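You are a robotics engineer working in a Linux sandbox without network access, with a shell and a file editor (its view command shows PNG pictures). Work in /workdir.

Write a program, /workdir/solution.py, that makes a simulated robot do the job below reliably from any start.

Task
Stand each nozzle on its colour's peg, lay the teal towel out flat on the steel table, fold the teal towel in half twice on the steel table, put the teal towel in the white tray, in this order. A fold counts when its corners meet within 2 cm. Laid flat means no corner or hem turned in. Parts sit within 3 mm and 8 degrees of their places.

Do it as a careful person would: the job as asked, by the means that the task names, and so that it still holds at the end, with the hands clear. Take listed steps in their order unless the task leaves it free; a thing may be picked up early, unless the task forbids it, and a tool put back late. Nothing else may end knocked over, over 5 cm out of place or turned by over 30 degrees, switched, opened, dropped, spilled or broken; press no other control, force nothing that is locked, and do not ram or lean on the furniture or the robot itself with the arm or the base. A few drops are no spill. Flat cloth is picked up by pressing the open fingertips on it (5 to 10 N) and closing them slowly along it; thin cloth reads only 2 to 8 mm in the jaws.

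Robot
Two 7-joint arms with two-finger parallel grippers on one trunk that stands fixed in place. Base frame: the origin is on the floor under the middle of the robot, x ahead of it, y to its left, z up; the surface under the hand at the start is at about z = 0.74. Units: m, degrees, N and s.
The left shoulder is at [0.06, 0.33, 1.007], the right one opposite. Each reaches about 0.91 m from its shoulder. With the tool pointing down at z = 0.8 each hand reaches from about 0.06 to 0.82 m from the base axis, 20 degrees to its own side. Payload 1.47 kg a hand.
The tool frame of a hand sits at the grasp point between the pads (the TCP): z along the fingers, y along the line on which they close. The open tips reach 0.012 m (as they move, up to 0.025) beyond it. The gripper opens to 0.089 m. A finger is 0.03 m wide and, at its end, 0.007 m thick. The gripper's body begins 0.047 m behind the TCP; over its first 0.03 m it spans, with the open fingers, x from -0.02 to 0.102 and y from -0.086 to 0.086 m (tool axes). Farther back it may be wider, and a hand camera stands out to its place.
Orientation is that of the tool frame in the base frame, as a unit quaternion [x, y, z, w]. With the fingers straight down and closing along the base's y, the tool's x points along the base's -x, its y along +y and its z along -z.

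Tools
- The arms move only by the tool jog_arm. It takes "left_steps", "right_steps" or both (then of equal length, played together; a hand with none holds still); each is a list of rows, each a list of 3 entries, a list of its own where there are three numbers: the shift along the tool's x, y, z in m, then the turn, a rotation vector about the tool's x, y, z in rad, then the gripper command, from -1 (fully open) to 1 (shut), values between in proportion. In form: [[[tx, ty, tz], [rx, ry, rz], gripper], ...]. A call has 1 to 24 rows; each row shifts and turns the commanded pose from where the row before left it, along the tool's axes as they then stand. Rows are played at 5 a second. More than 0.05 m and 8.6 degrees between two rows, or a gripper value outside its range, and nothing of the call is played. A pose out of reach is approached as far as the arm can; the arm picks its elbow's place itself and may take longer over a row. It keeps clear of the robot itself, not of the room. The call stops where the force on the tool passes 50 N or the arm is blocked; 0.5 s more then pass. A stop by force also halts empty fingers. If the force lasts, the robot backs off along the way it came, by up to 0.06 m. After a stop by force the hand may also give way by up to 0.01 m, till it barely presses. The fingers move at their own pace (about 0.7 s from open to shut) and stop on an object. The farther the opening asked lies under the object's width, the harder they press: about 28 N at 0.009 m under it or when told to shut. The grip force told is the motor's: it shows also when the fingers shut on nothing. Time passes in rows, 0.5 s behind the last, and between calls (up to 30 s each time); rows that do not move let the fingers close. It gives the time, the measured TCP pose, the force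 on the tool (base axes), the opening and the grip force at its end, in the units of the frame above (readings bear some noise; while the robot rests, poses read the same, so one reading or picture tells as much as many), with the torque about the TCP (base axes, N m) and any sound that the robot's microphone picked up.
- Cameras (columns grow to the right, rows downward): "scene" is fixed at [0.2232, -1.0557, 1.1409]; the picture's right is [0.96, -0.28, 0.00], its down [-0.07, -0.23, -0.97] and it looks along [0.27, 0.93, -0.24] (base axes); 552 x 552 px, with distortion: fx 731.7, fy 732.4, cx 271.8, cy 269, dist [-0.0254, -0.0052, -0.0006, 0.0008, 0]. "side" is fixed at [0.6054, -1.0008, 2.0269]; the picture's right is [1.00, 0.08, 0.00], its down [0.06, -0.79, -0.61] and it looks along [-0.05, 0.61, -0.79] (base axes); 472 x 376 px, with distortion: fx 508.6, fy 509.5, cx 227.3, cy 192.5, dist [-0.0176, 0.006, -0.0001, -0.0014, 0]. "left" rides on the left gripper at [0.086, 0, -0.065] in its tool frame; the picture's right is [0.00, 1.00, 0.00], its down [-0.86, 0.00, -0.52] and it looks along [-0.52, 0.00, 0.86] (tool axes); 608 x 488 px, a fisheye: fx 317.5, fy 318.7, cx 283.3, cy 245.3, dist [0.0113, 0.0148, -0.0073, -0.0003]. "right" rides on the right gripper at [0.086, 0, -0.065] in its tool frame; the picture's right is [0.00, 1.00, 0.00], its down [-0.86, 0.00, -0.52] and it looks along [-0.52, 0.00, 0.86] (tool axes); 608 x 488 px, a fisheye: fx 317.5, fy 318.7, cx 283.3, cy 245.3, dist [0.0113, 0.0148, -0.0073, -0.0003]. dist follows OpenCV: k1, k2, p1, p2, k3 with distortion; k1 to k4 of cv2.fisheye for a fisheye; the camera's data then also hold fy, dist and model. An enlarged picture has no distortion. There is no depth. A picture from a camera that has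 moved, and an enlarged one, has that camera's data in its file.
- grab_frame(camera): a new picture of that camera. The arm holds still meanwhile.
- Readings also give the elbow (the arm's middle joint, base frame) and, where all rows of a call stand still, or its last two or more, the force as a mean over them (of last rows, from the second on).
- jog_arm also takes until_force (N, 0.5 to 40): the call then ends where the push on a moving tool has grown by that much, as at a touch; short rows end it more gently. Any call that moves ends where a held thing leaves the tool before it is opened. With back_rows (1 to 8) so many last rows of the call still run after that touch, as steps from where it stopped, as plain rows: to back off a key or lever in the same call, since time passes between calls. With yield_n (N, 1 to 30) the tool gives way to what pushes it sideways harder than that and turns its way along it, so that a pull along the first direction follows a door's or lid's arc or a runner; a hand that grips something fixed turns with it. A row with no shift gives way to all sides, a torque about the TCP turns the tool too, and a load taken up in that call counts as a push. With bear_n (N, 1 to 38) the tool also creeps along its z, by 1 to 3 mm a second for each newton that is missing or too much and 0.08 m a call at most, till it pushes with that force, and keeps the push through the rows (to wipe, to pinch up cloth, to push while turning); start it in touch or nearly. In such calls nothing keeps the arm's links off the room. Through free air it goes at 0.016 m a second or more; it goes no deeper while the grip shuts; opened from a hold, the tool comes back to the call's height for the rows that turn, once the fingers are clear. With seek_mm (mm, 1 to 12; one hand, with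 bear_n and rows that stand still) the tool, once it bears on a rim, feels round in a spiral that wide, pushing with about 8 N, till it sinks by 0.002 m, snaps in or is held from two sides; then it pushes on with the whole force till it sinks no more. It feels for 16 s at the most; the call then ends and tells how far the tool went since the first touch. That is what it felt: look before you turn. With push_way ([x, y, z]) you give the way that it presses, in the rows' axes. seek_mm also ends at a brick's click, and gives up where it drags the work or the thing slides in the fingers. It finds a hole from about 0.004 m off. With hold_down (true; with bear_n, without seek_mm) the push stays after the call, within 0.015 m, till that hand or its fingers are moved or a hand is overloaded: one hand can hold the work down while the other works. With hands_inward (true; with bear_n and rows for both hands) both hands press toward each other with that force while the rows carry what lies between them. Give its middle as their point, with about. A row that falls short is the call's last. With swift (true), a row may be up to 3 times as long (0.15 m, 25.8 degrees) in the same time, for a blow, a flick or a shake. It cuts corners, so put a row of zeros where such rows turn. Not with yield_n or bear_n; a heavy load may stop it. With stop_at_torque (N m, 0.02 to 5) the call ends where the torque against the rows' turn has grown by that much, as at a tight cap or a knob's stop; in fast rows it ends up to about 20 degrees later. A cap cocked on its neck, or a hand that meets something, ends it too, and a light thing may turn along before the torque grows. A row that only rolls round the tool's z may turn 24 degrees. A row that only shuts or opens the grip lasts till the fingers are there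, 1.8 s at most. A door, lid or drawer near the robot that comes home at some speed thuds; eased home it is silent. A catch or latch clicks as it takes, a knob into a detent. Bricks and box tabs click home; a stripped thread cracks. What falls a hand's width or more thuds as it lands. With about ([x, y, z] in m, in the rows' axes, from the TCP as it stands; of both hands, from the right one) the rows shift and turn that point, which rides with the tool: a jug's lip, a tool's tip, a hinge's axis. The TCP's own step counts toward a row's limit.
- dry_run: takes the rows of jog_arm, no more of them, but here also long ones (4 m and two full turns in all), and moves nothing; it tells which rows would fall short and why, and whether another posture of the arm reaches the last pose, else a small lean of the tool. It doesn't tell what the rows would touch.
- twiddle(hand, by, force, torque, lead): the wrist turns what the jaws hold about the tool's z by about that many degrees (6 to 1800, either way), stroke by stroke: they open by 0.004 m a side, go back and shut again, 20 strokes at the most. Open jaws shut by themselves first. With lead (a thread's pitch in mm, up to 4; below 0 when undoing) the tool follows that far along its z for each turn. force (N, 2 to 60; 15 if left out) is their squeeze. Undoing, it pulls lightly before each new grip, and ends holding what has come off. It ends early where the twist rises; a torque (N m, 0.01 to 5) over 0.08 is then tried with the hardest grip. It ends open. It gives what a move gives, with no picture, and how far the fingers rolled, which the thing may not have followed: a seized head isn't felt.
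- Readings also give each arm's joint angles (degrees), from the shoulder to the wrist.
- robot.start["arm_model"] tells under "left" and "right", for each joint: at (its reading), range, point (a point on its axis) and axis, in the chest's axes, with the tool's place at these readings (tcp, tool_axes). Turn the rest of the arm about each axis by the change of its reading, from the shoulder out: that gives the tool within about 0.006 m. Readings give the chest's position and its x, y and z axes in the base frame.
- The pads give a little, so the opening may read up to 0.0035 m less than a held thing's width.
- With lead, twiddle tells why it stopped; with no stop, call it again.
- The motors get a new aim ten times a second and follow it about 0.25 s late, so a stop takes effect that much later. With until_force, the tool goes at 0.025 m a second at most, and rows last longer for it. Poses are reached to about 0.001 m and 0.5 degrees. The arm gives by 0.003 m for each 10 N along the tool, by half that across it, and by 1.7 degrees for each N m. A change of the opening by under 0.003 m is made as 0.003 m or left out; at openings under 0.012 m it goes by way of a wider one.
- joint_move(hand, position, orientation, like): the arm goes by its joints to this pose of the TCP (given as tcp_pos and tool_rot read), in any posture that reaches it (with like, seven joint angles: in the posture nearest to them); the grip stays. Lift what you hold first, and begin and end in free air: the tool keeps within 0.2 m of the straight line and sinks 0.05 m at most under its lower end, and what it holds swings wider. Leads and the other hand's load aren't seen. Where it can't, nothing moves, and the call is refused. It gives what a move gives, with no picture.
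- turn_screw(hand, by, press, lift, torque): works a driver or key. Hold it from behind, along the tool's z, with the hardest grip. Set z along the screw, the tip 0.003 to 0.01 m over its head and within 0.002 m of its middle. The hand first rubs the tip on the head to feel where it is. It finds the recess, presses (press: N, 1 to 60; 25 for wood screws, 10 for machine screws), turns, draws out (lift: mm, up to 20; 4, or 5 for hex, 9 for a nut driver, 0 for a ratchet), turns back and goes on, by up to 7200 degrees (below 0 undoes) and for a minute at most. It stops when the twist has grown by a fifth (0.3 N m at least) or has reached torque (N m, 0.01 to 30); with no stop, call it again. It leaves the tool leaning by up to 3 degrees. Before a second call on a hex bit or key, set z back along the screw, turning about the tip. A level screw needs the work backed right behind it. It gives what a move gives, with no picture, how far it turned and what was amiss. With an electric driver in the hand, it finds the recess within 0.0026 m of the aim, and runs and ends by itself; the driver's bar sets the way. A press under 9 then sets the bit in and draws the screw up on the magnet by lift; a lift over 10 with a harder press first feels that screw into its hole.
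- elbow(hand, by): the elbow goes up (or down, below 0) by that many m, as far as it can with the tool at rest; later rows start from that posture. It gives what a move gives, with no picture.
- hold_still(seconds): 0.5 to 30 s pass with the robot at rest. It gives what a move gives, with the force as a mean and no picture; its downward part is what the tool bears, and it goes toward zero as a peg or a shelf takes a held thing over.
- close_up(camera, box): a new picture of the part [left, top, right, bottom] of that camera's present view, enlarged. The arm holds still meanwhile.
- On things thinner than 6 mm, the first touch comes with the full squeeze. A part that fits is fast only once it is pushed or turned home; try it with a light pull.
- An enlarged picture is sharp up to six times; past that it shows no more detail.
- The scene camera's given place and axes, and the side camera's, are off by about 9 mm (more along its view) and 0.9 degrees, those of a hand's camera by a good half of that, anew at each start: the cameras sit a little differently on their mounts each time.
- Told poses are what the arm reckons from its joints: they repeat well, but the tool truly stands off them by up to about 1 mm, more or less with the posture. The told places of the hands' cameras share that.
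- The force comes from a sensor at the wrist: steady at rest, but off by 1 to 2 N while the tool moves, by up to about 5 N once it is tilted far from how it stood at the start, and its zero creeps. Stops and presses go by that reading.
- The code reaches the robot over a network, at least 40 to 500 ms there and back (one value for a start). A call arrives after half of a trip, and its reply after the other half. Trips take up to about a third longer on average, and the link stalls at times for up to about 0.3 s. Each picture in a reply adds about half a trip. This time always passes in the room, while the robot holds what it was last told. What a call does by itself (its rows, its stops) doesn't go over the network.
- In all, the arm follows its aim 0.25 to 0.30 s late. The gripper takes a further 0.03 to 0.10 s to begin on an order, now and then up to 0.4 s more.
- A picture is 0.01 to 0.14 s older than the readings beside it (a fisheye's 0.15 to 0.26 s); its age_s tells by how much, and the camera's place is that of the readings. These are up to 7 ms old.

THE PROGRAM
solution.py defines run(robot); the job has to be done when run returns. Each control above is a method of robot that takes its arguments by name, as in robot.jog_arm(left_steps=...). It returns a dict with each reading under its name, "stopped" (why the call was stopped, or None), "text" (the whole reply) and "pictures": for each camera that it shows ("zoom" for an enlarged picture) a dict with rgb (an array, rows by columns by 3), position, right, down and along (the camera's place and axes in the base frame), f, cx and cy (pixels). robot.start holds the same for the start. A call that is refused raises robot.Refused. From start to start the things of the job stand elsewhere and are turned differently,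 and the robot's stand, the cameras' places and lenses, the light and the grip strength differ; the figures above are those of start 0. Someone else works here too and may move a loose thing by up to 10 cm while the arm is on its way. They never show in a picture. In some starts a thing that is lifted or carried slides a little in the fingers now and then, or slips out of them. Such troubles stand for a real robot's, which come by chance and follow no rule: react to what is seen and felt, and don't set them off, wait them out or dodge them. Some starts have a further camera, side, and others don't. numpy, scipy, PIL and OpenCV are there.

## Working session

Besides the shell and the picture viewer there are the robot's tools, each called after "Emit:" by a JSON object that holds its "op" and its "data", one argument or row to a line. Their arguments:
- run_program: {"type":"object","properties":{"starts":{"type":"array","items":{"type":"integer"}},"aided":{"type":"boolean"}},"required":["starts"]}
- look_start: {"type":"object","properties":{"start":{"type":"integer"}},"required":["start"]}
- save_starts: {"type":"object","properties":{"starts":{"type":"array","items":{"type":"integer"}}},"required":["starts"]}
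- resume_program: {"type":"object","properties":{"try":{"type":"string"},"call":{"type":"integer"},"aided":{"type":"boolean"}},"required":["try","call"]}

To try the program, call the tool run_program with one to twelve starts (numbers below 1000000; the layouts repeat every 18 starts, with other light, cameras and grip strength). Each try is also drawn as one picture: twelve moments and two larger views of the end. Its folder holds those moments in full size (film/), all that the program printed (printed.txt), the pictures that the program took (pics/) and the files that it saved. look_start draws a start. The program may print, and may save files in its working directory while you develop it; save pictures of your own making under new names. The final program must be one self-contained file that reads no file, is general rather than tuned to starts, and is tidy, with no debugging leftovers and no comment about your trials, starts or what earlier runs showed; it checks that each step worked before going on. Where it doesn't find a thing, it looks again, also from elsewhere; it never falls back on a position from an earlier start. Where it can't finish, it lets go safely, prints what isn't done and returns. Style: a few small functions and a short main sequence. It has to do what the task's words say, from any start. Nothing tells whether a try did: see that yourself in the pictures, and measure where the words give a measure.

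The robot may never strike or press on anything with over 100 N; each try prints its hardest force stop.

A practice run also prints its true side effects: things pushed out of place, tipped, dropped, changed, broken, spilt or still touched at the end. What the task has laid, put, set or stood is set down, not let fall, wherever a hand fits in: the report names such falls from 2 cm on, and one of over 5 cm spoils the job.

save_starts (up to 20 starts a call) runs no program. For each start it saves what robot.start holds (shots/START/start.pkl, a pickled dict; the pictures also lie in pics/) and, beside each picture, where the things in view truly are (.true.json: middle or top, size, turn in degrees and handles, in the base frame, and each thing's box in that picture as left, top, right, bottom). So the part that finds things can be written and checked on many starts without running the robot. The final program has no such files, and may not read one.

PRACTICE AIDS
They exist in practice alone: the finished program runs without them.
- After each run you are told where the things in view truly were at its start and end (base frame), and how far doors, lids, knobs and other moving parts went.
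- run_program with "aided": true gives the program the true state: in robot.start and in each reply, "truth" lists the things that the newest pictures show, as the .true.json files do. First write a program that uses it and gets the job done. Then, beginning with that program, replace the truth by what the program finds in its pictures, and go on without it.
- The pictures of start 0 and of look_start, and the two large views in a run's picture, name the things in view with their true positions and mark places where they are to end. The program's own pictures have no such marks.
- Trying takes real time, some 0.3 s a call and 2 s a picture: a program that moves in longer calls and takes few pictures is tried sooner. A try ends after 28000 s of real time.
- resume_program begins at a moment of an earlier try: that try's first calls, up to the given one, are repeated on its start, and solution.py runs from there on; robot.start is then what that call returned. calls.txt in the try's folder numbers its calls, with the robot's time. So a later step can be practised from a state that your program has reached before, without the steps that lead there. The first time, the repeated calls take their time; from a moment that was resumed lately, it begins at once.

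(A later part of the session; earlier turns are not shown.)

```bash
cd /workdir/dev; cat p5*.py p6*.py
```

```text
# ---------------------------------------------------------------- seeing the towel and the tray

CELL = 0.002
GRID = np.stack(np.meshgrid(np.arange(0.2, 1.1, CELL), np.arange(-0.7, 0.7, CELL), indexing="ij"), -1)
CLOTH_Z = TABLE + 0.002
Tip = namedtuple("Tip", "place inward flaw")
Hem = namedtuple("Hem", "left right inward")


def look_down(rig, bench, shift):
    """Both cameras' views of the middle of the table."""
    x, y = bench.front + 0.10 + shift[0], bench.middle + shift[1]
    rig.move({hand: [rig.pose(hand, (x, y + 0.15 * side, 1.05), yaw=180 * side, lean=(20, -8 * side), gap=OPEN)]
              for hand, side in SIDE.items()}, swift=True)
    return [rig.look(hand) for hand in HANDS]


def cloth_in(view, points):
    return view.sample(view.mask("teal").astype(np.float32), points, CLOTH_Z) > 0.5


def straightest(points, outward):
    """The line (normal, offset) on which most of these outline points lie, its normal near `outward`."""
    normals = heading(bearing(outward) + np.arange(-15, 15.1, 0.5))
    offsets = points @ normals.T
    votes = np.exp(-((offsets[:, None] - offsets) / CELL) ** 2).sum(1)
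    point, turn = np.unravel_index(votes.argmax(), votes.shape)
    return normals[turn], offsets[point, turn] + CELL / 2


class Towel:
    """The towel's outline on the table top, as far as all views agree on it."""

    def __init__(self, views):
        self.views = views
        seen = np.all([cloth_in(view, GRID) for view in views], 0).astype(np.uint8)
        outlines = cv2.findContours(seen, cv2.RETR_EXTERNAL, cv2.CHAIN_APPROX_NONE)[0]
        outline = max(outlines, key=cv2.contourArea, default=np.zeros((1, 1, 2), np.int32))
        self.mask = cv2.drawContours(np.zeros_like(seen), [outline], 0, 1, cv2.FILLED)
        self.outline = GRID[outline[:, 0, 1], outline[:, 0, 0]]
        self.area = self.mask.sum() * CELL ** 2
        centre, size, turn = cv2.minAreaRect((self.outline * 1000).astype(np.float32))
        self.centre, self.size = np.array(centre) / 1000, np.sort(size)[::-1] / 1000
        self.along = heading((turn + 90 * (size[0] < size[1])) % 180)       # the long side, pointing left
        self.across = np.array([self.along[1], -self.along[0]])             # the short side, pointing away

    def covers(self, points):
        cells = np.clip(np.round((points - GRID[0, 0]) / CELL).astype(int), 0, np.array(self.mask.shape) - 1)
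        return self.mask[cells[..., 0], cells[..., 1]] > 0

    def tips(self):
        """The outline's points; the flaw (degrees) is small for a square corner between straight hems."""
        ring = ndimage.gaussian_filter1d(self.outline, 0.8, axis=0, mode="wrap")
        run = np.cumsum(distance(ring, np.roll(ring, 1, 0)))
        marks = np.arange(0, run[-1], CELL)
        ring = np.stack([np.interp(marks, run, part, period=run[-1]) for part in ring.T], 1) if len(marks) else ring
        ahead, behind = (np.array([bearing(np.roll(ring, way * count, 0) - ring) for count in (6, 12, 20)]) for way in (-1, 1))
        angles = (behind - ahead) % 360
        sharpness = angles[:2].mean(0)
        tips = []
        for i in np.flatnonzero((sharpness == ndimage.minimum_filter1d(sharpness, 21, mode="wrap")) & (angles[1] < 135)):
            bends = sum(abs(wrapped(leg[0, i] - leg[2, i])) for leg in (ahead, behind))
            flaw = np.abs(angles[:, i] - [104, 97, 94]).mean() + 0.5 * bends
            tips.append(Tip(ring[i], heading(ahead[1, i] + angles[1, i] / 2), flaw))
        return tips

    def edge(self, point, inward):
        """Where the cloth begins on the way through a point near its outline."""
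        line = point + np.arange(-0.012, 0.06, 0.001)[:, None] * inward
        return line[self.covers(line).argmax()]

    def boxed(self, left, far):
        """A point of the box around the outline; `left` and `far` run from -1 to 1."""
        return self.centre + self.size / 2 * (left, far) @ [self.along, self.across]

    def squared(self, left, far):
        """Where the two edges at a corner would meet, and the way from there along the short one."""
        outward = np.array([left * self.along, far * self.across])
        nearby = self.outline[((self.outline - self.centre) @ outward.T > self.size / 2 - 0.15).all(1)]
        normals, offsets = zip(*(straightest(nearby, way) for way in outward))
        return np.linalg.solve(normals, offsets), heading(bearing(normals[0]) + 90 * left * far)

    def lack(self, left, far):
        """The outline's point nearest to where a corner of the whole towel belongs, and the way on to there."""
        start, way = self.squared(left, -far)
        place = start + WIDTH * way
        reached = self.outline[distance(self.outline, place).argmin()]
        return reached, (place - reached) * (not self.covers(place))

    def bluntness(self, far):
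        """By how much the outline falls short of the corners of the far (1) or near (-1) hem."""
        return max(np.linalg.norm(self.lack(left, far)[1]) for left in (1, -1))

    def is_open(self):
        """Whether the towel lies as a rectangle of its full length, with no more than flaps turned in."""
        return self.area > max(0.68 * LENGTH * WIDTH, 0.8 * self.size.prod()) and abs(self.size[0] - LENGTH) < 0.03

    def is_flat(self, slack):
        """Whether the towel shows four sharp corners and the whole length of each hem."""
        if not self.is_open() or self.area < 0.95 * LENGTH * WIDTH:
            return False
        corners = np.array([self.squared(left, far)[0] for left, far in ((1, 1), (-1, 1), (-1, -1), (1, -1))])
        shortfalls = [LENGTH, WIDTH] * 2 - distance(corners, np.roll(corners, -1, 0))
        note("  flat?", shortfalls.round(3), [distance(self.outline, corner).min().round(3) for corner in corners], slack)  #D
        return max(*shortfalls, *(distance(self.outline, corner).min() for corner in corners)) < slack

    def measures(self, length, width):
        """Whether the outline is a rectangle of this size."""
        return np.abs(self.size - [length, width]).max() < 0.014 and self.area > 0.9 * self.size.prod()

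    def hem_from(self, tip, way):
        """The long hem that leaves a corner to its left (`way` 1) or right (-1), if all of it lies free there."""
        offsets = self.outline - tip.place
        turns = wrapped(bearing(offsets) - bearing(tip.inward) - 45 * way)
        near = (np.abs(turns) < 20) & (np.abs(np.linalg.norm(offsets, axis=1) - 0.07) < 0.04)
        if tip.flaw > 35 or near.sum() < 20:
            return None
        along, outward = heading(bearing(tip.inward) + 45 * way + np.median(turns[near]) + np.array([0, 90 * way]))
        close = offsets[np.abs(offsets @ outward) < 0.04]
        along, outward = heading(bearing(close[(close @ (along + 0.8 * outward)).argmax()]) + np.array([0, 90 * way]))
        length = (close @ along).max()
        ends = sorted([tip.place, tip.place + length * along], key=lambda end: -end[1])
        inside, outside = (self.covers(np.linspace(*ends, 20)[2:-2] + off * outward).mean() for off in (-0.02, 0.02))
        if -0.035 < length - LENGTH < 0.015 and inside > 0.9 and outside < 0.7:
            return Hem(*ends, -outward)
        return None

    def long_hem(self, far):
        """The open towel's far (1) or near (-1) hem; of one in two layers, the hem of the longer, upper one, or None."""
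        if self.is_open():
            return Hem(self.boxed(1, far), self.boxed(-1, far), -far * self.across)
        tips = [tip for tip in self.tips() if tip.place[0] < self.outline[:, 0].min() + 0.012]
        return next((hem for tip in tips for way in (1, -1) if (hem := self.hem_from(tip, way)) and hem.inward[0] > 0), None)


class Tray:
    """The tray, found by the thin bright line of its rim."""

    def __init__(self, view):
        level = np.log(view.sample(view.balanced.mean(-1), GRID, RIM_Z) + 0.05)
        lines = np.minimum(cv2.morphologyEx(level, cv2.MORPH_TOPHAT, np.ones((5, 5), np.uint8)), 0.15)
        lines = cv2.GaussianBlur(lines - cv2.blur(lines, (9, 9)), (0, 0), 0.8)
        score, self.centre, self.turn = max((self.match(lines, turn) for turn in np.arange(-45, 46, 1.5)),
                                            key=lambda match: match[0])
        self.found = score > 0.022
        self.score = score  #D

    @staticmethod
    def axes(turn):
        return heading(np.array([turn, turn + 90]))

    def match(self, lines, turn):
        corners = np.array([[1, 1], [1, -1], [-1, -1], [-1, 1]]) * TRAY / 2 @ self.axes(turn)
        cells = np.round((corners[:, ::-1] / CELL + 92) * 16).astype(np.int32)
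        stencil = cv2.polylines(np.zeros((185, 185), np.uint8), [cells], True, 255, 1, cv2.LINE_AA, 4).astype(np.float32)
        scores = cv2.filter2D(lines, -1, stencil / stencil.sum(), borderType=cv2.BORDER_CONSTANT)
        return scores.max(), GRID[np.unravel_index(scores.argmax(), scores.shape)], turn

    def outside(self, points):
        """How far points lie outside the rim; below 0 inside it."""
        return (np.abs((points - self.centre) @ self.axes(self.turn).T) - TRAY / 2).max(-1)


# ---------------------------------------------------------------- handling cloth

TOUCH_Z = TABLE + TIPS          # TCP height at which the fingertips meet the table
ANY_PLEAT, ONE_LAYER, TWO_LAYERS = (0.0007, OPEN), (0.0015, 0.0038), (0.0033, OPEN)     # what the shut jaws read
# `closing` and `camera` are the bearings of the jaws' line and, roughly, of the side that the camera is to be on.
# The hand moves by `drift` while the jaws close from `gap`; `tilt` raises the fingertip that `closing` points to.
Grip = namedtuple("Grip", "place closing camera gap drift tilt", defaults=(0, 0.04, np.zeros(2), 0))


def grip_pose(rig, hand, grip, z):
    """The pose for a grip, leaning only about the jaws' line so that both fingertips stay level."""
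    point, closing, tilt = (*grip.place, TOUCH_Z), grip.closing, grip.tilt * heading(grip.closing)
    need = reaching_lean(hand, point) * (not reaches(hand, point, tilt))
    if need.any():
        closing = bearing(need) + 90 + np.clip(wrapped(closing - bearing(need) - 90, 180), -55, 55)
    yaws = SIDE[hand] * ((SIDE[hand] * (closing + 90) - 25) % 180 + np.array([25, 205]))
    yaw = max((yaw for yaw in yaws if abs(yaw) < 305), key=lambda yaw: -heading(yaw) @ heading(grip.camera))
    lean = tilt + (heading(yaw) * (need @ need) / (need @ heading(yaw)) if need.any() else 0)
    return rig.pose(hand, grip.place - TIPS * np.sin(np.radians(lean)), z, yaw, lean, grip.gap)


def can_pinch(bench, tray, hand, grip):
    """Whether the hand reaches the place, with its fingertips on the table and clear of the rack and the tray's rim."""
    prints = grip.place + np.array(list(itertools.product((-1, 1), repeat=2))) * (grip.gap / 2 + 0.007, 0.015) @ Tray.axes(grip.closing)
    outside = tray.outside(prints)
    return (prints[:, 0].min() > bench.front - 0.01 and np.linalg.norm(reaching_lean(hand, (*grip.place, TOUCH_Z))) < 22
            and (not tray.found or outside.min() > 0.005 or outside.max() < -0.005)
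            and min(distance(prints, peg).min() for peg in bench.pegs.values()) > 0.037)


def holds(rig, hand):
    return rig.aim[hand][6] == 0 and rig.width(hand) > ANY_PLEAT[0]


def still_there(rig, hand, towel, place):
    patch = place + np.stack(np.meshgrid(*[np.arange(-0.04, 0.041, CELL)] * 2), -1)
    changed = np.mean(cloth_in(rig.look(hand), patch) != towel.covers(patch))
    note("  changed", hand, changed)  #D
    return changed < 0.25


def finger_reach(gap):
    """How far the fingertips reach beyond the TCP at this opening."""
    return TIPS - 0.059 + np.sqrt(0.059 ** 2 - (gap / 2 - 0.0075) ** 2)


def closing_stroke(rig, hand, grip, press):
    """The poses in which fingertips that touch the cloth close along it, while the wrist reads this upward force."""
    level = rig.aim[hand][2] - finger_reach(grip.gap) - np.clip(0.00055 * (press - rig.force(hand)[2]), -0.002, 0.005)
    return [rig.pose(hand, rig.aim[hand][:2] + (1 - gap / grip.gap) * grip.drift, level + finger_reach(gap), gap=gap)
            for gap in np.linspace(grip.gap, 0, round(grip.gap / 0.0065) + 1)]


def pinch(rig, towel, grips, press=6, widths=ANY_PLEAT):
    """Press the open fingertips on the cloth (N), close them along it and lift a little; tells whether all hold such a width."""
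    above = {hand: grip_pose(rig, hand, grip, TOUCH_Z + 0.09) for hand, grip in grips.items()}
    rig.move({hand: [pose] for hand, pose in above.items()}, swift=True)
    if not all(distance(rig.place(hand), above[hand][:3]) < 0.006 and still_there(rig, hand, towel, grip.place)
               for hand, grip in grips.items()):
        return False
    rig.move({hand: [rig.pose(hand, z=TOUCH_Z + 0.02)] for hand in grips})
    wanted = {hand: rig.force(hand)[2] + press for hand in grips}
    rig.move({hand: [rig.pose(hand, z=TABLE + finger_reach(grip.gap) - 0.001)] for hand, grip in grips.items()}, until_force=12)
    note("  press", [(rig.aim[hand].round(3), rig.force(hand)[2]) for hand in grips])  #D
    if all(rig.place(hand)[2] < TOUCH_Z + 0.016 for hand in grips):
        strokes = {hand: closing_stroke(rig, hand, grip, wanted[hand]) for hand, grip in grips.items()}
        rig.move({hand: stroke + stroke[-1:] for hand, stroke in strokes.items()})
        note("  closed", [(rig.width(hand), rig.force(hand)) for hand in grips])  #D
        if min(rig.width(hand) for hand in grips) > widths[0]:
            rig.move({hand: [rig.pose(hand, z=rig.aim[hand][2] + 0.02)] for hand in grips}, step=0.01)
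            note("  lifted", [rig.width(hand) for hand in grips])  #D
            if all(widths[0] < rig.width(hand) < widths[1] for hand in grips):
                return True
        note("  thin", [rig.width(hand) for hand in grips])  #D
        rig.move({hand: stroke[::-1] for hand, stroke in strokes.items()}, step=0.005)      # stroke the pleats out again
    let_go(rig, grips, max(grip.gap for grip in grips.values()))
    return False


def let_go(rig, hands, gap=0.035):
    rig.move({hand: [rig.pose(hand, gap=gap)] for hand in hands})
    rig.move({hand: [rig.pose(hand, z=max(rig.aim[hand][2] + 0.03, TOUCH_Z + 0.09))] for hand in hands})


def park(rig, bench, hand):
    rig.move({hand: [rig.pose(hand, (0.38, bench.middle + 0.37 * SIDE[hand], 1.08), yaw=180 * SIDE[hand], lean=(0, 0))]},
             swift=True)


def span_of(rig):
    return distance(rig.place("left"), rig.place("right"))


def carry(rig, span, y, stations, yaws=None, **options):
    """Move both hands abreast, `span` apart about y, through (x, height) stations; tells whether both still hold."""
    rig.move({hand: [rig.reaching(hand, (x, y + SIDE[hand] * span / 2, TOUCH_Z + height), yaw=yaws and yaws[hand])
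                     for x, height in stations] for hand in HANDS}, **options)
    return all(holds(rig, hand) for hand in HANDS)


def trail(rig, bench, hand, yaw=None):
    """Hang the towel from one pinch and draw it across the table, so that its farthest corner trails behind."""
    side = SIDE[hand]
    rig.move({OTHER[hand]: [rig.pose(OTHER[hand], z=max(rig.aim[OTHER[hand]][2], 0.9), gap=OPEN)]})
    park(rig, bench, OTHER[hand])
    start = np.array([bench.front + 0.13, np.clip(-0.15 * side, bench.middle - 0.15, bench.middle + 0.15), TOUCH_Z + 0.47])
    rig.move({hand: [rig.pose(hand, z=max(rig.aim[hand][2], TOUCH_Z + 0.15)), rig.reaching(hand, start, yaw=yaw)]})
    hang("hung", rig, hand)  #D
    if holds(rig, hand):
        rest, swung = rig.pose(hand), rig.pose(hand, start + [-0.03, 0.12 * side, 0.03])
        rig.play({hand: [swung, swung, rest, rest] * 2 + [swung, rest] * 3 + [rest] * 4}, swift=True)
        hang("shaken", rig, hand)  #D
    rig.move({hand: [rig.reaching(hand, start + (x, y * side, z)) for x, y, z in ((0.05, 0.15, -0.12), (0.13, 0.4, -0.24))]})


def put_down(rig, bench, hand):
    """End a trail: lower the pinch to the table and let go of it."""
    rig.move({hand: [rig.reaching(hand, (bench.front + 0.28, bench.middle + 0.17 * SIDE[hand], TOUCH_Z + 0.02))]})
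    let_go(rig, [hand])
    park(rig, bench, hand)


def set_down(rig, bench):
    """Bring whatever cloth is still held down onto the middle of the table, and let go of it."""
    hands = [hand for hand in HANDS if holds(rig, hand)]
    if len(hands) == 2:
        carry(rig, min(span_of(rig), 0.3), bench.middle, [(bench.front + 0.2, 0.01)])
    elif hands:
        trail(rig, bench, hands[0])
        put_down(rig, bench, hands[0])
    let_go(rig, HANDS)


# ---------------------------------------------------------------- the tray

def look_at_tray(rig, bench):
    for x, y in ((0.11, -0.27), (0.16, -0.17), (0.05, -0.33)):
        rig.go("right", (bench.front + x, bench.middle + y, 1.04), yaw=-180, lean=(20, 0), gap=OPEN, swift=True)
        view = rig.look("right")
        tray = Tray(view)
        note("tray", tray.score, tray.centre, tray.turn, truth("tray"))  #D
        if tray.found:
            return tray, view
    raise Unfinished("the tray was not found")


def slide_tray(rig, bench, tray, shift, turn):
    """Take the tray by the middle of its left rim, slide it along y and turn it."""
    start, end = (tray.centre + [0, y] + TRAY[1] / 2 * heading(tray.turn + angle + 90) for y, angle in ((0, 0), (shift, turn)))
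    z = TOUCH_Z + 0.01
    rig.move({"right": [grip_pose(rig, "right", Grip(start, tray.turn + 90, gap=0.026), z + 0.07)]}, swift=True)
    rig.go("right", z=z + 0.022)
    if rig.go("right", z=z, until_force=5) and rig.go("right", gap=0) and holds(rig, "right"):
        rig.go("right", end, yaw=rig.aim["right"][3] + turn, until_force=8)
        bench.tray_moved += np.array([shift, turn]) * min(1, distance(start, rig.place("right")[:2]) / distance(start, end))
    note("  rim", rig.width("right"), rig.force("right"), bench.tray_moved)  #D
    let_go(rig, ["right"], 0.026)


def tray_overlap(bench, tray):
    """How far the tray reaches into the place where the towel is to be spread."""
    return tray.centre[1] + TRAY / 2 @ np.abs(Tray.axes(tray.turn)[:, 1]) - (bench.middle - LENGTH / 2 - 0.037)


def make_room(rig, bench):
    for _ in range(4):
        tray, _ = look_at_tray(rig, bench)
        if tray_overlap(bench, tray) < 0.015:
            return
        park(rig, bench, "left")
        slide_tray(rig, bench, tray, min(bench.middle - LENGTH / 2 - 0.037 - TRAY[1] / 2 - tray.centre[1], -0.002), -tray.turn)


def put_tray_back(rig, bench):
    """Undo the robot's own moves of the tray."""
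    for _ in range(4):
        if abs(bench.tray_moved[0]) < 0.01:
            return
        slide_tray(rig, bench, look_at_tray(rig, bench)[0], *-bench.tray_moved)
```

```bash
cd /workdir/dev; cat p7*.py p8*.py p9*.py dbg.py
```

```text
# ---------------------------------------------------------------- spreading the towel

# (x from the table's front edge, height): the edge strokes the trailing cloth smooth as it is drawn up over it.
OVER_EDGE = ((-0.04, 0.33), (-0.04, 0.13), (0.05, 0.09))
LANDING = ((-0.075, 0.07), (-0.015, 0.03), (0, 0.008))       # (x from the end, height)
BLUNT = 0.0145                  # an outline that falls shorter of a corner than this has something turned in there


def tip_grip(tip, way):
    """A pleat just inside a corner, closing along the hem on one side of it (`way` 1 or -1)."""
    return Grip(tip.place + 0.03 * heading(bearing(tip.inward) + 12 * way), bearing(tip.inward) + 45 * way, bearing(-tip.inward))


def pinch_tip(rig, towel, hand, tip, way):
    """Pinch a corner; gives the yaw at which the cloth leaves the jaws toward the other hand, or None."""
    if not pinch(rig, towel, {hand: tip_grip(tip, way)}):
        return None
    yaw = SIDE[hand] * (rig.aim[hand][3] - bearing(tip.inward)) - 90
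    return SIDE[hand] * np.clip(wrapped(yaw - 165) + 165, 60, 280)


def first_tip(bench, tray, towel, tried):
    """What looks most like a corner, or else the cloth's middle: (hand, tip, way)."""
    depth = ndimage.distance_transform_edt(towel.mask * (GRID[..., 0] > bench.front))
    middle = Tip(GRID[np.unravel_index(depth.argmax(), depth.shape)] - [0.03, 0], heading(0), 60)
    options = [(tip.flaw + 30 * distance(tip.place, SHOULDER[hand][:2]) + 25 * sum(distance(p, tip.place) < 0.03 for p in tried)
                + way * (-1) ** len(tried), hand, tip, way) for tip in [*towel.tips(), middle] for hand in HANDS for way in (1, -1)
               if can_pinch(bench, tray, hand, tip_grip(tip, way))]
    if not options:
        raise Unfinished("no part of the towel is within reach")
    return min(options, key=lambda option: option[0])[1:]


def take_trailing_tip(rig, bench, tray, hand):
    """Pinch the corner that trails behind the other hand; gives the yaw as pinch_tip does, or None."""
    anchor = rig.place(OTHER[hand])[:2]
    for way in (1, -1, 1):
        rig.go(hand, (bench.front + 0.05, bench.middle + 0.12 * SIDE[hand], 1.02), yaw=180 * SIDE[hand], lean=(20, 0),
               gap=OPEN, swift=True)
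        towel = Towel([rig.look(hand)])
        tips = [tip for tip in towel.tips() if can_pinch(bench, tray, hand, tip_grip(tip, way))
                and SIDE[hand] * (tip.place[1] - anchor[1]) > 0.1]
        tip = max(tips, key=lambda tip: distance(tip.place, anchor) - 0.0007 * tip.flaw, default=None)
        plan_image("next", towel, bench, [tip.place] if tip else [])  #D
        note("next", hand, tip, tip and distance(tip.place, anchor), tip and true_index(tip.place))  #D
        if tip is None or not holds(rig, OTHER[hand]) or distance(tip_grip(tip, way).place, anchor) < 0.16:
            return None
        if yaw := pinch_tip(rig, towel, hand, tip, way):
            return yaw
    return None


def stretch_and_lay(rig, bench, yaws, end, slack, least=0, tuck=0):
    """Lift the towel by both pinches, draw it taut and lay it down so far from the edge; tells whether both kept hold."""
    station = [(bench.front + 0.12, 0.33)]
    rig.move({hand: [rig.pose(hand, z=max(rig.aim[hand][2], TOUCH_Z + 0.08))] for hand in HANDS})
    if carry(rig, max(least - 0.02, 0.22), bench.middle, station, yaws) and carry(rig, 0.46, bench.middle, station, until_force=2.5):
        note("taut", span_of(rig), least, rig.force("left"), rig.force("right"), rig.width("left"), rig.width("right"))  #D
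        span = max(span_of(rig), least) - slack
        stations = [(bench.front + x, height) for x, height in OVER_EDGE] + [(bench.front + end + x, height) for x, height in LANDING]
        if all(carry(rig, span - 2 * inward, bench.middle, part, step=step)
               for part, step, inward in ((stations[:2], 0.045, 0), (stations[2:-1], 0.03, 0), (stations[-1:], 0.012, tuck))):
            return True
    note("LOST", span_of(rig), rig.width("left"), rig.width("right"))  #D
    set_down(rig, bench)
    return False


def lay_by_diagonal(rig, bench, tray, towel, tried):
    """Take a corner and the one that trails behind it; laid down by these two, the towel shows a long hem."""
    first, tip, way = first_tip(bench, tray, towel, tried)
    note("first", first, tip, true_index(tip.place))  #D
    tried.append(tip.place)
    park(rig, bench, OTHER[first])
    yaws = {first: pinch_tip(rig, towel, first, tip, way)}
    if not yaws[first]:
        return
    trail(rig, bench, first, yaws[first])
    yaws[OTHER[first]] = holds(rig, first) and take_trailing_tip(rig, bench, tray, OTHER[first])
    if not yaws[OTHER[first]]:
        park(rig, bench, OTHER[first])
        put_down(rig, bench, first)
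    elif stretch_and_lay(rig, bench, yaws, 0.255, 0.02):
        let_go(rig, HANDS)


def hem_grips(bench, tray, towel, hem, attempt):
    """A pleat at each end of a long hem, as near as the hands can get; None if they cannot take it."""
    along, grips = unit(hem.left - hem.right), {}
    for hand, end in zip(HANDS, (hem.left, hem.right)):
        inward = -SIDE[hand] * along
        side = towel.edge(end + 0.018 * hem.inward, inward) - 0.018 * hem.inward
        options = (Grip(towel.edge(side + inset * inward, hem.inward) + 0.014 * hem.inward, bearing(along), drift=0.02 * inward)
                   for inset in np.array([VARIANT["inset"], 0.045, 0.06]) + 0.004 * attempt)
        grips[hand] = next((grip for grip in options if can_pinch(bench, tray, hand, grip)), None)
    return grips if all(grips.values()) and abs(bearing(along) - 90) < 50 else None


def lay_by_hem(rig, bench, tray, towel, far, attempt):
    """Lift the towel by a long hem, lay it down with the other one trailing and stroke the pleats out.

    Taken by its near hem the towel turns over, and that hem comes down as a flap on top. Tells whether it was lifted.
    """
    grips = hem_grips(bench, tray, towel, towel.long_hem(far), attempt)
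    note("hem", far, grips and [true_index(g.place) for g in grips.values()])  #D
    if not (grips and pinch(rig, towel, grips, 5, ANY_PLEAT if attempt else ONE_LAYER)):
        return False
    turn = 90 - bearing(grips["right"].drift)
    yaws = {hand: SIDE[hand] * np.clip(SIDE[hand] * (rig.aim[hand][3] + turn), 30, 305) for hand in HANDS}
    if stretch_and_lay(rig, bench, yaws, 0.275 if far > 0 else 0.22, 0.008, span_of(rig), VARIANT["tuck"] * (far > 0)):
        zoom(HANDS)  #D
        tuck = VARIANT["tuck"] * (far > 0)
        strokes = {}
        for hand, grip in grips.items():
            start = rig.aim[hand][:2] + TIPS * np.sin(np.radians(rig.aim[hand][4:6]))
            strokes[hand] = [grip_pose(rig, hand, Grip(start + [0, SIDE[hand] * travel], 90, gap=gap), TOUCH_Z - 0.002)
                             for travel, gap in [(0, 0), *np.linspace((0, 0), (0.024 + tuck, grip.gap), 6)]]
        rig.move(strokes)
        let_go(rig, HANDS, grips["left"].gap)
    return True


def plough_pose(rig, hand, start, way, gap, height):
    """The jaws open by `gap` along `way`, the rear fingertip at `start` and this high, the front one a little higher."""
    tilt = 1.5
    tips = finger_reach(gap) + gap / 2 * np.radians(tilt)
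    return grip_pose(rig, hand, Grip(start + gap / 2 * way, bearing(way), gap=gap, tilt=tilt), TABLE + tips + height)


def plough(rig, bench, tray, towel, far):
    """Push out what lies turned over on top at a hem's corners: one finger pins the cloth while the other opens."""
    strokes = {}
    for hand, side in SIDE.items():
        reached, lack = towel.lack(side, far)
        way = far * towel.across if far * unit(lack) @ towel.across > 0.82 else unit(lack)
        depth, inward = lack @ way, -side * towel.along - far * towel.across
        start = reached - (depth + 0.012) * way + 0.016 * (inward - (inward @ way) * way)
        gap = min(2 * depth + 0.035, 0.085)
        while gap > 0.03 and not can_pinch(bench, tray, hand, Grip(start + gap / 2 * way, bearing(way), gap=gap)):
            gap -= 0.005
        if BLUNT - 0.002 < np.linalg.norm(lack) < 0.09 and gap > 0.03:
            strokes[hand] = start, way, gap
    note("plough", far, strokes)  #D
    if strokes:
        for height, options in ((0.07, {"swift": True}), (0.02, {}), (-0.003, {"step": 0.006})):
            rig.move({hand: [plough_pose(rig, hand, start, way, 0, height)] for hand, (start, way, _) in strokes.items()}, **options)
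        note("  pinned", [rig.force(hand) for hand in strokes])  #D
        rig.move({hand: [plough_pose(rig, hand, start, way, share * gap, -0.003) for share in np.linspace(0.1, 1, 10)]
                  for hand, (start, way, gap) in strokes.items()})
        note("  ploughed", [rig.force(hand) for hand in strokes])  #D
        rig.move({hand: [rig.pose(hand, z=TOUCH_Z + 0.08)] for hand in strokes})


def lies_clear(bench, tray, towel):
    """Whether the towel lies crosswise on the bare table."""
    return (towel.along[1] > 0.8 and towel.outline[:, 0].min() > bench.front - 0.005
            and min(distance(towel.outline, peg).min() for peg in bench.pegs.values()) > 0.024
            and (not tray.found or tray.outside(towel.outline).min() > 0))


def find_towel(rig, bench):
    """The towel and the tray as both hands see them; where they see no cloth, they look from elsewhere."""
    for shift in ((0, 0), (0.12, 0), (0, 0.1), (0, -0.12)):
        views = look_down(rig, bench, shift)
        towel = Towel(views)
        if towel.area > 0.005:
            return towel, Tray(views[1])
    raise Unfinished("the towel was not found on the table")


def since(moves, *kinds):
    """The moves made after the last one of these kinds."""
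    return list(itertools.takewhile(lambda move: move not in kinds, reversed(moves)))


def next_move(towel, moves):
    """What to do to the towel as it lies, after these moves."""
    if not towel.is_open():
        return "flip" if moves[-1:] == ["diagonal"] and towel.long_hem(-1) else "diagonal"
    smoothings, ploughings = since(moves, "flip", "diagonal").count("smooth"), since(moves, "flip", "diagonal", "smooth")
    if towel.bluntness(1) > BLUNT:
        if len(ploughings) < (1 if smoothings else 4):
            return "plough far"
    elif smoothings and towel.bluntness(-1) > BLUNT and ploughings.count("plough near") < 2:
        return "plough near"
    elif smoothings < 3:
        return "smooth"
    return "flip" if since(moves, "diagonal").count("flip") < 5 else "diagonal"


def spread(rig, bench):
    """Work on the towel, a move at a time, till it lies flat."""
    tried, moves, misses = [], [], 0
    for _ in range(120):
        towel, tray = find_towel(rig, bench)
        report("spread", towel, bench)  #D
        if towel.is_flat(0.009 + 0.001 * min(moves.count("smooth"), 4)) and lies_clear(bench, tray, towel):
            return towel
        if _ROB.last["clock"] > VARIANT["limit"]: raise Unfinished("time")  #D
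        if tray.found and tray_overlap(bench, tray) > 0.03 and tray.outside(towel.outline).min() > 0.01:
            make_room(rig, bench)
            continue
        move = next_move(towel, moves) if misses < 3 else "diagonal"
        if move == "diagonal":
            lay_by_diagonal(rig, bench, tray, towel, tried)
        elif move.startswith("plough"):
            plough(rig, bench, tray, towel, 1 if move == "plough far" else -1)
        elif not lay_by_hem(rig, bench, tray, towel, 1 if move == "smooth" else -1, misses):
            misses += 1
            continue
        moves.append(move)
        misses = 0
    raise Unfinished("the towel could not be laid flat")


# ---------------------------------------------------------------- folding
# A fold is made by lifting the towel at its middle, so that both halves hang. Drawn up over the table's front edge
# from there, the layers close on each other evenly.

FLAT, STRIP, PACKET = (LENGTH, WIDTH), (LENGTH + 0.004, WIDTH / 2 + 0.002), (LENGTH / 2 + 0.006, WIDTH / 2 + 0.005)


def draw_over_edge(rig, bench, ends, yaw, hanging, tray=None):
    """Lift a pinched fold, draw it up over the edge, lay it down at {hand: end} and let go of it."""
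    turn, floor, rim = (tray.turn, 0.004, 0.02) if tray else (0, 0, 0)
    way = heading(turn)
    edges = {hand: end - way * (end[0] - bench.front) / way[0] for hand, end in ends.items()}
    stages = ((edges, 0.035, [(0.06, hanging + 0.03)]),
              (edges, 0.04, [(-0.035, hanging + 0.03), (-0.035, rim + 0.06), (0.03, rim + 0.04)]),
              (ends, 0.02, [(-0.03, rim + 0.03), (0, floor + 0.014)]))
    rig.move({hand: [rig.pose(hand, z=TOUCH_Z + hanging + 0.03)] for hand in ends}, step=0.03)
    for origins, step, stations in stages:
        if all(holds(rig, hand) for hand in ends):
            rig.move({hand: [rig.reaching(hand, (*(origin + travel * way), TOUCH_Z + height), yaw=SIDE[hand] * yaw + turn)
                             for travel, height in stations] for hand, origin in origins.items()}, step=step)
    note("  drawn", [rig.width(hand) for hand in ends])  #D
    if not all(holds(rig, hand) for hand in ends):
        return set_down(rig, bench)
    rig.move({hand: [rig.pose(hand, gap=0.017)] for hand in ends})
    rig.move({hand: [rig.pose(hand, end + 0.022 * way, TOUCH_Z + floor + height) for height in (0.04, 0.09)]
              for hand, end in ends.items()}, step=0.025)


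def fold_lengthwise(rig, bench, tray, towel, attempt):
    """Bring the long hems together; they come to lie toward the robot."""
    grips = {}
    for hand, side in SIDE.items():
        middle = np.mean([towel.edge(towel.boxed(0.75 * side, far), -far * towel.across) for far in (1, -1)], 0)
        end = towel.edge(middle + 0.125 * side * towel.size[0] * towel.along, -side * towel.along)
        options = (Grip(end - inset * side * towel.along, bearing(towel.across), 90 * side)
                   for inset in np.array([0.022, 0.04, 0.06]) + 0.008 * attempt)
        grips[hand] = next((grip for grip in options if can_pinch(bench, tray, hand, grip)), None)
    if all(grips.values()) and pinch(rig, towel, grips):
        ends = {hand: np.array([bench.front + 0.17, bench.middle + side * span_of(rig) / 2]) for hand, side in SIDE.items()}
        draw_over_edge(rig, bench, ends, 270, WIDTH / 2)


def fold_across(rig, bench, tray, towel, attempt):
    """Bring the strip's ends together; they come to lie toward the robot."""
    middle = np.mean([towel.edge(towel.boxed(side, 0), -side * towel.along) for side in (1, -1)], 0)
    grip = Grip(middle - (0.01, 0.025, 0, 0.035, 0.015)[attempt] * towel.across, bearing(towel.along), gap=0.058)
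    park(rig, bench, "left")
    if pinch(rig, towel, {"right": grip}, 8.5, TWO_LAYERS if attempt < 4 else ANY_PLEAT):
        draw_over_edge(rig, bench, {"right": np.array([bench.front + 0.205, bench.middle - 0.11])}, 90, LENGTH / 2)


def fold_twice(rig, bench, towel):
    """Fold the flat towel, checking its outline after each fold; gives the packet, or None if a fold went wrong."""
    tray = Tray(towel.views[1])
    for fold, before, after in ((fold_lengthwise, FLAT, STRIP), (fold_across, STRIP, PACKET)):
        for attempt in range(5):
            fold(rig, bench, tray, towel, attempt)
            towel, tray = find_towel(rig, bench)
            report("fold1" if fold is fold_lengthwise else "fold2", towel, bench)  #D
            if not towel.measures(*before):
                break
        if not towel.measures(*after):
            return None
    return towel


def draw_into_tray(rig, bench, tray, packet, attempt):
    """Scoop up the packet's fold, one fingertip on it and one beyond it, and draw the packet over the tray's rim."""
    inward = -packet.along * np.sign(packet.along[0])
    fold = packet.edge(packet.centre - inward * packet.size[0] / 2, inward)
    grip = Grip(fold + (0.005 + 0.002 * attempt) * inward, bearing(inward), 90, 0.03, 0.015 * inward)
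    if can_pinch(bench, tray, "right", grip) and pinch(rig, packet, {"right": grip}, 9, TWO_LAYERS):
        draw_over_edge(rig, bench, {"right": tray.centre + 0.078 * heading(tray.turn)}, 90, LENGTH / 2, tray)


def put_in_tray(rig, bench, packet):
    """Tells whether the packet came to lie in the tray, still folded."""
    for attempt in range(5):
        park(rig, bench, "left")
        draw_into_tray(rig, bench, look_at_tray(rig, bench)[0], packet, attempt)
        tray, view = look_at_tray(rig, bench)
        packet = Towel([view])
        report("end", packet, bench)  #D
        if tray.outside(packet.outline).max() < 0:
            return packet.measures(*1.02 * np.array(PACKET))
        packet, _ = find_towel(rig, bench)
        if not packet.measures(*PACKET):
            break
    return False


# ---------------------------------------------------------------- the job

def fold_into_tray(rig, bench):
    """Lay the towel flat, fold it and put it in the tray; where it comes out askew, it is spread and folded anew."""
    make_room(rig, bench)
    for _ in range(5):
        packet = fold_twice(rig, bench, spread(rig, bench))
        if packet and put_in_tray(rig, bench, packet):
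            return
    raise Unfinished("the towel did not stay neatly folded")


def withdraw(rig, bench):
    """Put down whatever is held, and take the hands clear."""
    if bench and any(holds(rig, hand) for hand in HANDS):
        set_down(rig, bench)
    let_go(rig, HANDS)
    rig.move({hand: [HOME[hand]] for hand in HANDS}, swift=True)


def run(robot):
    choose_variant(robot)  #D
    rig, bench = Rig(robot), None
    to_do = ["nozzles on their pegs", "towel laid flat, folded twice and in the tray", "tray back in its place"]
    try:
        bench = survey(rig)
        if left_over := place_nozzles(rig, bench):
            raise Unfinished("these nozzles are not seated: " + ", ".join(left_over))
        to_do.pop(0)
        fold_into_tray(rig, bench)
        to_do.pop(0)
        put_tray_back(rig, bench)
        to_do.pop(0)
    except (Unfinished, robot.Refused) as reason:
        print(f"Stopped, as {reason}. Not done: {'; '.join(to_do)}.")
    withdraw(rig, bench)
    if not to_do:
        print("Done.")
import time as _time, pickle as _pickle
_LOG = []
_T0 = _time.time()
_ROB = None
def _fmt(a):
    if isinstance(a, (float, np.floating)): return f"{a:.4f}".rstrip("0")
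    if isinstance(a, np.ndarray) and a.dtype.kind == "f": return str(np.round(a, 4).tolist()).replace(" ", "")
    if isinstance(a, dict): return "{" + " ".join(f"{k}:{_fmt(v)}" for k, v in a.items()) + "}"
    if isinstance(a, (list, tuple)): return "[" + ",".join(_fmt(v) for v in a) + "]"
    return str(a)
def note(*a):
    if _ROB is None: print(*map(_fmt, a)); return
    with open("log.txt", "a") as f: f.write(f"[{_ROB.n} {_ROB.last.get('clock', 0):.0f}s] " + " ".join(map(_fmt, a)) + "\n")
def truth(name):
    for t in (_ROB.last.get("truth") or [] if _ROB else []):
        if name in t["name"]: return t
def tt():
    t = truth("towel")
    return t and (t["own_corners"], t["lies_open"])
def peek(*cams):
    for c in cams:
        if c in _ROB.start["pictures"] or c == "scene": _ROB.grab_frame(camera=c)
def dump(tag, obj):
    if _ROB is not None: _pickle.dump(obj, open(f"d{_ROB.n:03d}_{tag}.pkl", "wb"))
def dimg(tag, img):
    if _ROB is not None: cv2.imwrite(f"d{_ROB.n:03d}_{tag}.png", img)
class _Spy:
    def __init__(s, robot):
        s.robot, s.start, s.Refused, s.n, s.last = robot, robot.start, robot.Refused, 0, dict(robot.start)
    def __getattr__(s, name):
        def f(**k):
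            r = getattr(s.robot, name)(**k)
            s.n += 1; s.last.update(r)
            with open("trace.txt", "a") as o:
                t = truth("towel")
                o.write(f"{s.n} {name} t={s.last['clock']} w={_time.time()-_T0:.0f} " + _fmt({a: (len(b) if a.endswith('steps') else b) for a, b in k.items()}) + " " + " ".join(f"{h[0]}:{s.last[h+'_tcp_pos']} F{s.last[h+'_wrist_force']} g{s.last[h+'_grip_width']}/{s.last[h+'_grasp_force']} e{s.last[h+'_elbow']} q{s.last[h+'_joint angles']}".replace(", ", ",") for h in HANDS if h + "_steps" in k or k.get("hand") == h) + (f" T{t['own_corners']} {t['lies_open']}".replace(", ", ",") if t and name == "grab_frame" else "") + (f" STOP {r['stopped']}" if r.get("stopped") else "") + "".join(" | " + l for l in r["text"].split("\n") if not l.startswith(("left_", "right_", "chest", "clock", "left joints allow", "right joints allow")) and name not in ("grab_frame", "close_up")) + "\n")
            if name in ("grab_frame", "close_up") and s.last.get("truth"):
                with open("truths.txt", "a") as o: o.write(repr((s.n, s.last["truth"])) + "\n")
            return r
        return f
_run = run
def run(robot):
    global _ROB
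    _ROB = _Spy(robot)
    _run(_ROB)
def plan_image(tag, towel, bench, marks=()):
    sel = (slice(int((bench.front - 0.25) / CELL), int((bench.front + 0.22) / CELL)), slice(int((bench.middle + 0.4 - 0.25 * (tag == "end")) / CELL), int((bench.middle + 1.0 - 0.25 * (tag == "end")) / CELL)))
    g = cv2.resize(GRID[sel].astype(np.float32), None, fx=1.5, fy=1.5)[::-1, ::-1].copy()
    v = towel.views[0]
    im = np.clip(v.sample(v.balanced, g, CLOTH_Z) * 170, 0, 255).astype(np.uint8)[:, :, ::-1].copy()
    px = lambda p: tuple(int(round(a)) for a in ((g[0, 0] - p[:2]) / (CELL / 1.5))[::-1])
    for p in towel.outline[::3]: cv2.circle(im, px(p), 0, (0, 255, 255), -1)
    t = tt()
    for i, k in enumerate(t[0] if t else []):
        cv2.circle(im, px(np.array(k)), 2, (0, 0, 255), -1); cv2.putText(im, str(i), px(np.array(k)), 0, 0.5, (0, 0, 255), 1)
    for p in marks: cv2.circle(im, px(np.array(p)), 6, (255, 0, 0), 1)
    dimg(tag, im)
ZOOM = [False]
def zoom(hands, size=70):
    if not ZOOM[0]: return
    for hand in hands:
        if ZOOM[0] is not True and hand != ZOOM[0]: continue
        p = _ROB.last["pictures"].get(hand) if 0 else _ROB.start["pictures"][hand]
        cx, cy = p["cx"], p["cy"] + 35
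        _ROB.close_up(camera=hand, box=[int(cx - size), int(cy - size), int(cx + size), int(cy + size)])
def flatness():
    c = np.array(tt()[0]); d = lambda i, j: round(float(distance(c[i], c[j])) * 1000)
    return f"sides {d(0,1)} {d(2,3)} | {d(1,2)} {d(0,3)} | {d(0,2)} {d(1,3)} z{((c[:,2]-0.74)*1000).round().astype(int).tolist()} open {tt()[1]}"
VARIANT = {"tuck": 0, "inset": 0.032, "limit": 700, "seed": 0}
def ticket():
    import os
    os.makedirs("/tmp/tickets", exist_ok=True)
    for n in range(1000):
        try: os.mkdir(f"/tmp/tickets/{n}"); return n
        except FileExistsError: pass
def corner_errors(towel):
    c = np.array(tt()[0]); out = []
    for left, far in ((1, 1), (-1, 1), (1, -1), (-1, -1)):
        d = distance(c[:, :2], sum(towel.lack(left, far))); i = d.argmin()
        out.append(f"{i}:{d[i]*1000:.0f}^{(c[i,2]-0.74)*1000:.0f}")
    return "err " + " ".join(out)
def choose_variant(robot):
    seed = int(abs(robot.start["left_tcp_pos"][0]) * 1e4) + int(abs(robot.start["right_tcp_pos"][0]) * 1e4)
    seed = VARIANT["seed"] = ticket()
    VARIANT["tuck"] = (0, 0.008)[seed % 2]
    ZOOM[0] = False
    note("VARIANT", VARIANT)
def true_index(place):
    t = tt()
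    if not t: return None
    d = distance(np.array(t[0])[:, :2], place); return int(d.argmin()), round(float(d.min()), 3)
def report(tag, towel, bench):
    note(tag.upper(), flatness() if tt() else "", corner_errors(towel) if tt() and towel.is_open() else "", "| size", towel.size.round(3), "fill", round(towel.area / max(towel.size.prod(), 1e-6), 3), "blunt", [round(np.linalg.norm(towel.lack(l, f)[1]) * 1000) for f in (1, -1) for l in (1, -1)] if towel.is_open() else "", "flaws", [int(t.flaw) for t in towel.tips()])
    plan_image(tag, towel, bench)
    if tag != "spread" and tt(): note("   corners", tt()[0])

def hang(tag, rig, hand):
    peek("scene")
    t = tt()
    if t: note(tag, np.sort(distance(np.array(t[0]), rig.place(hand))).round(3))
```

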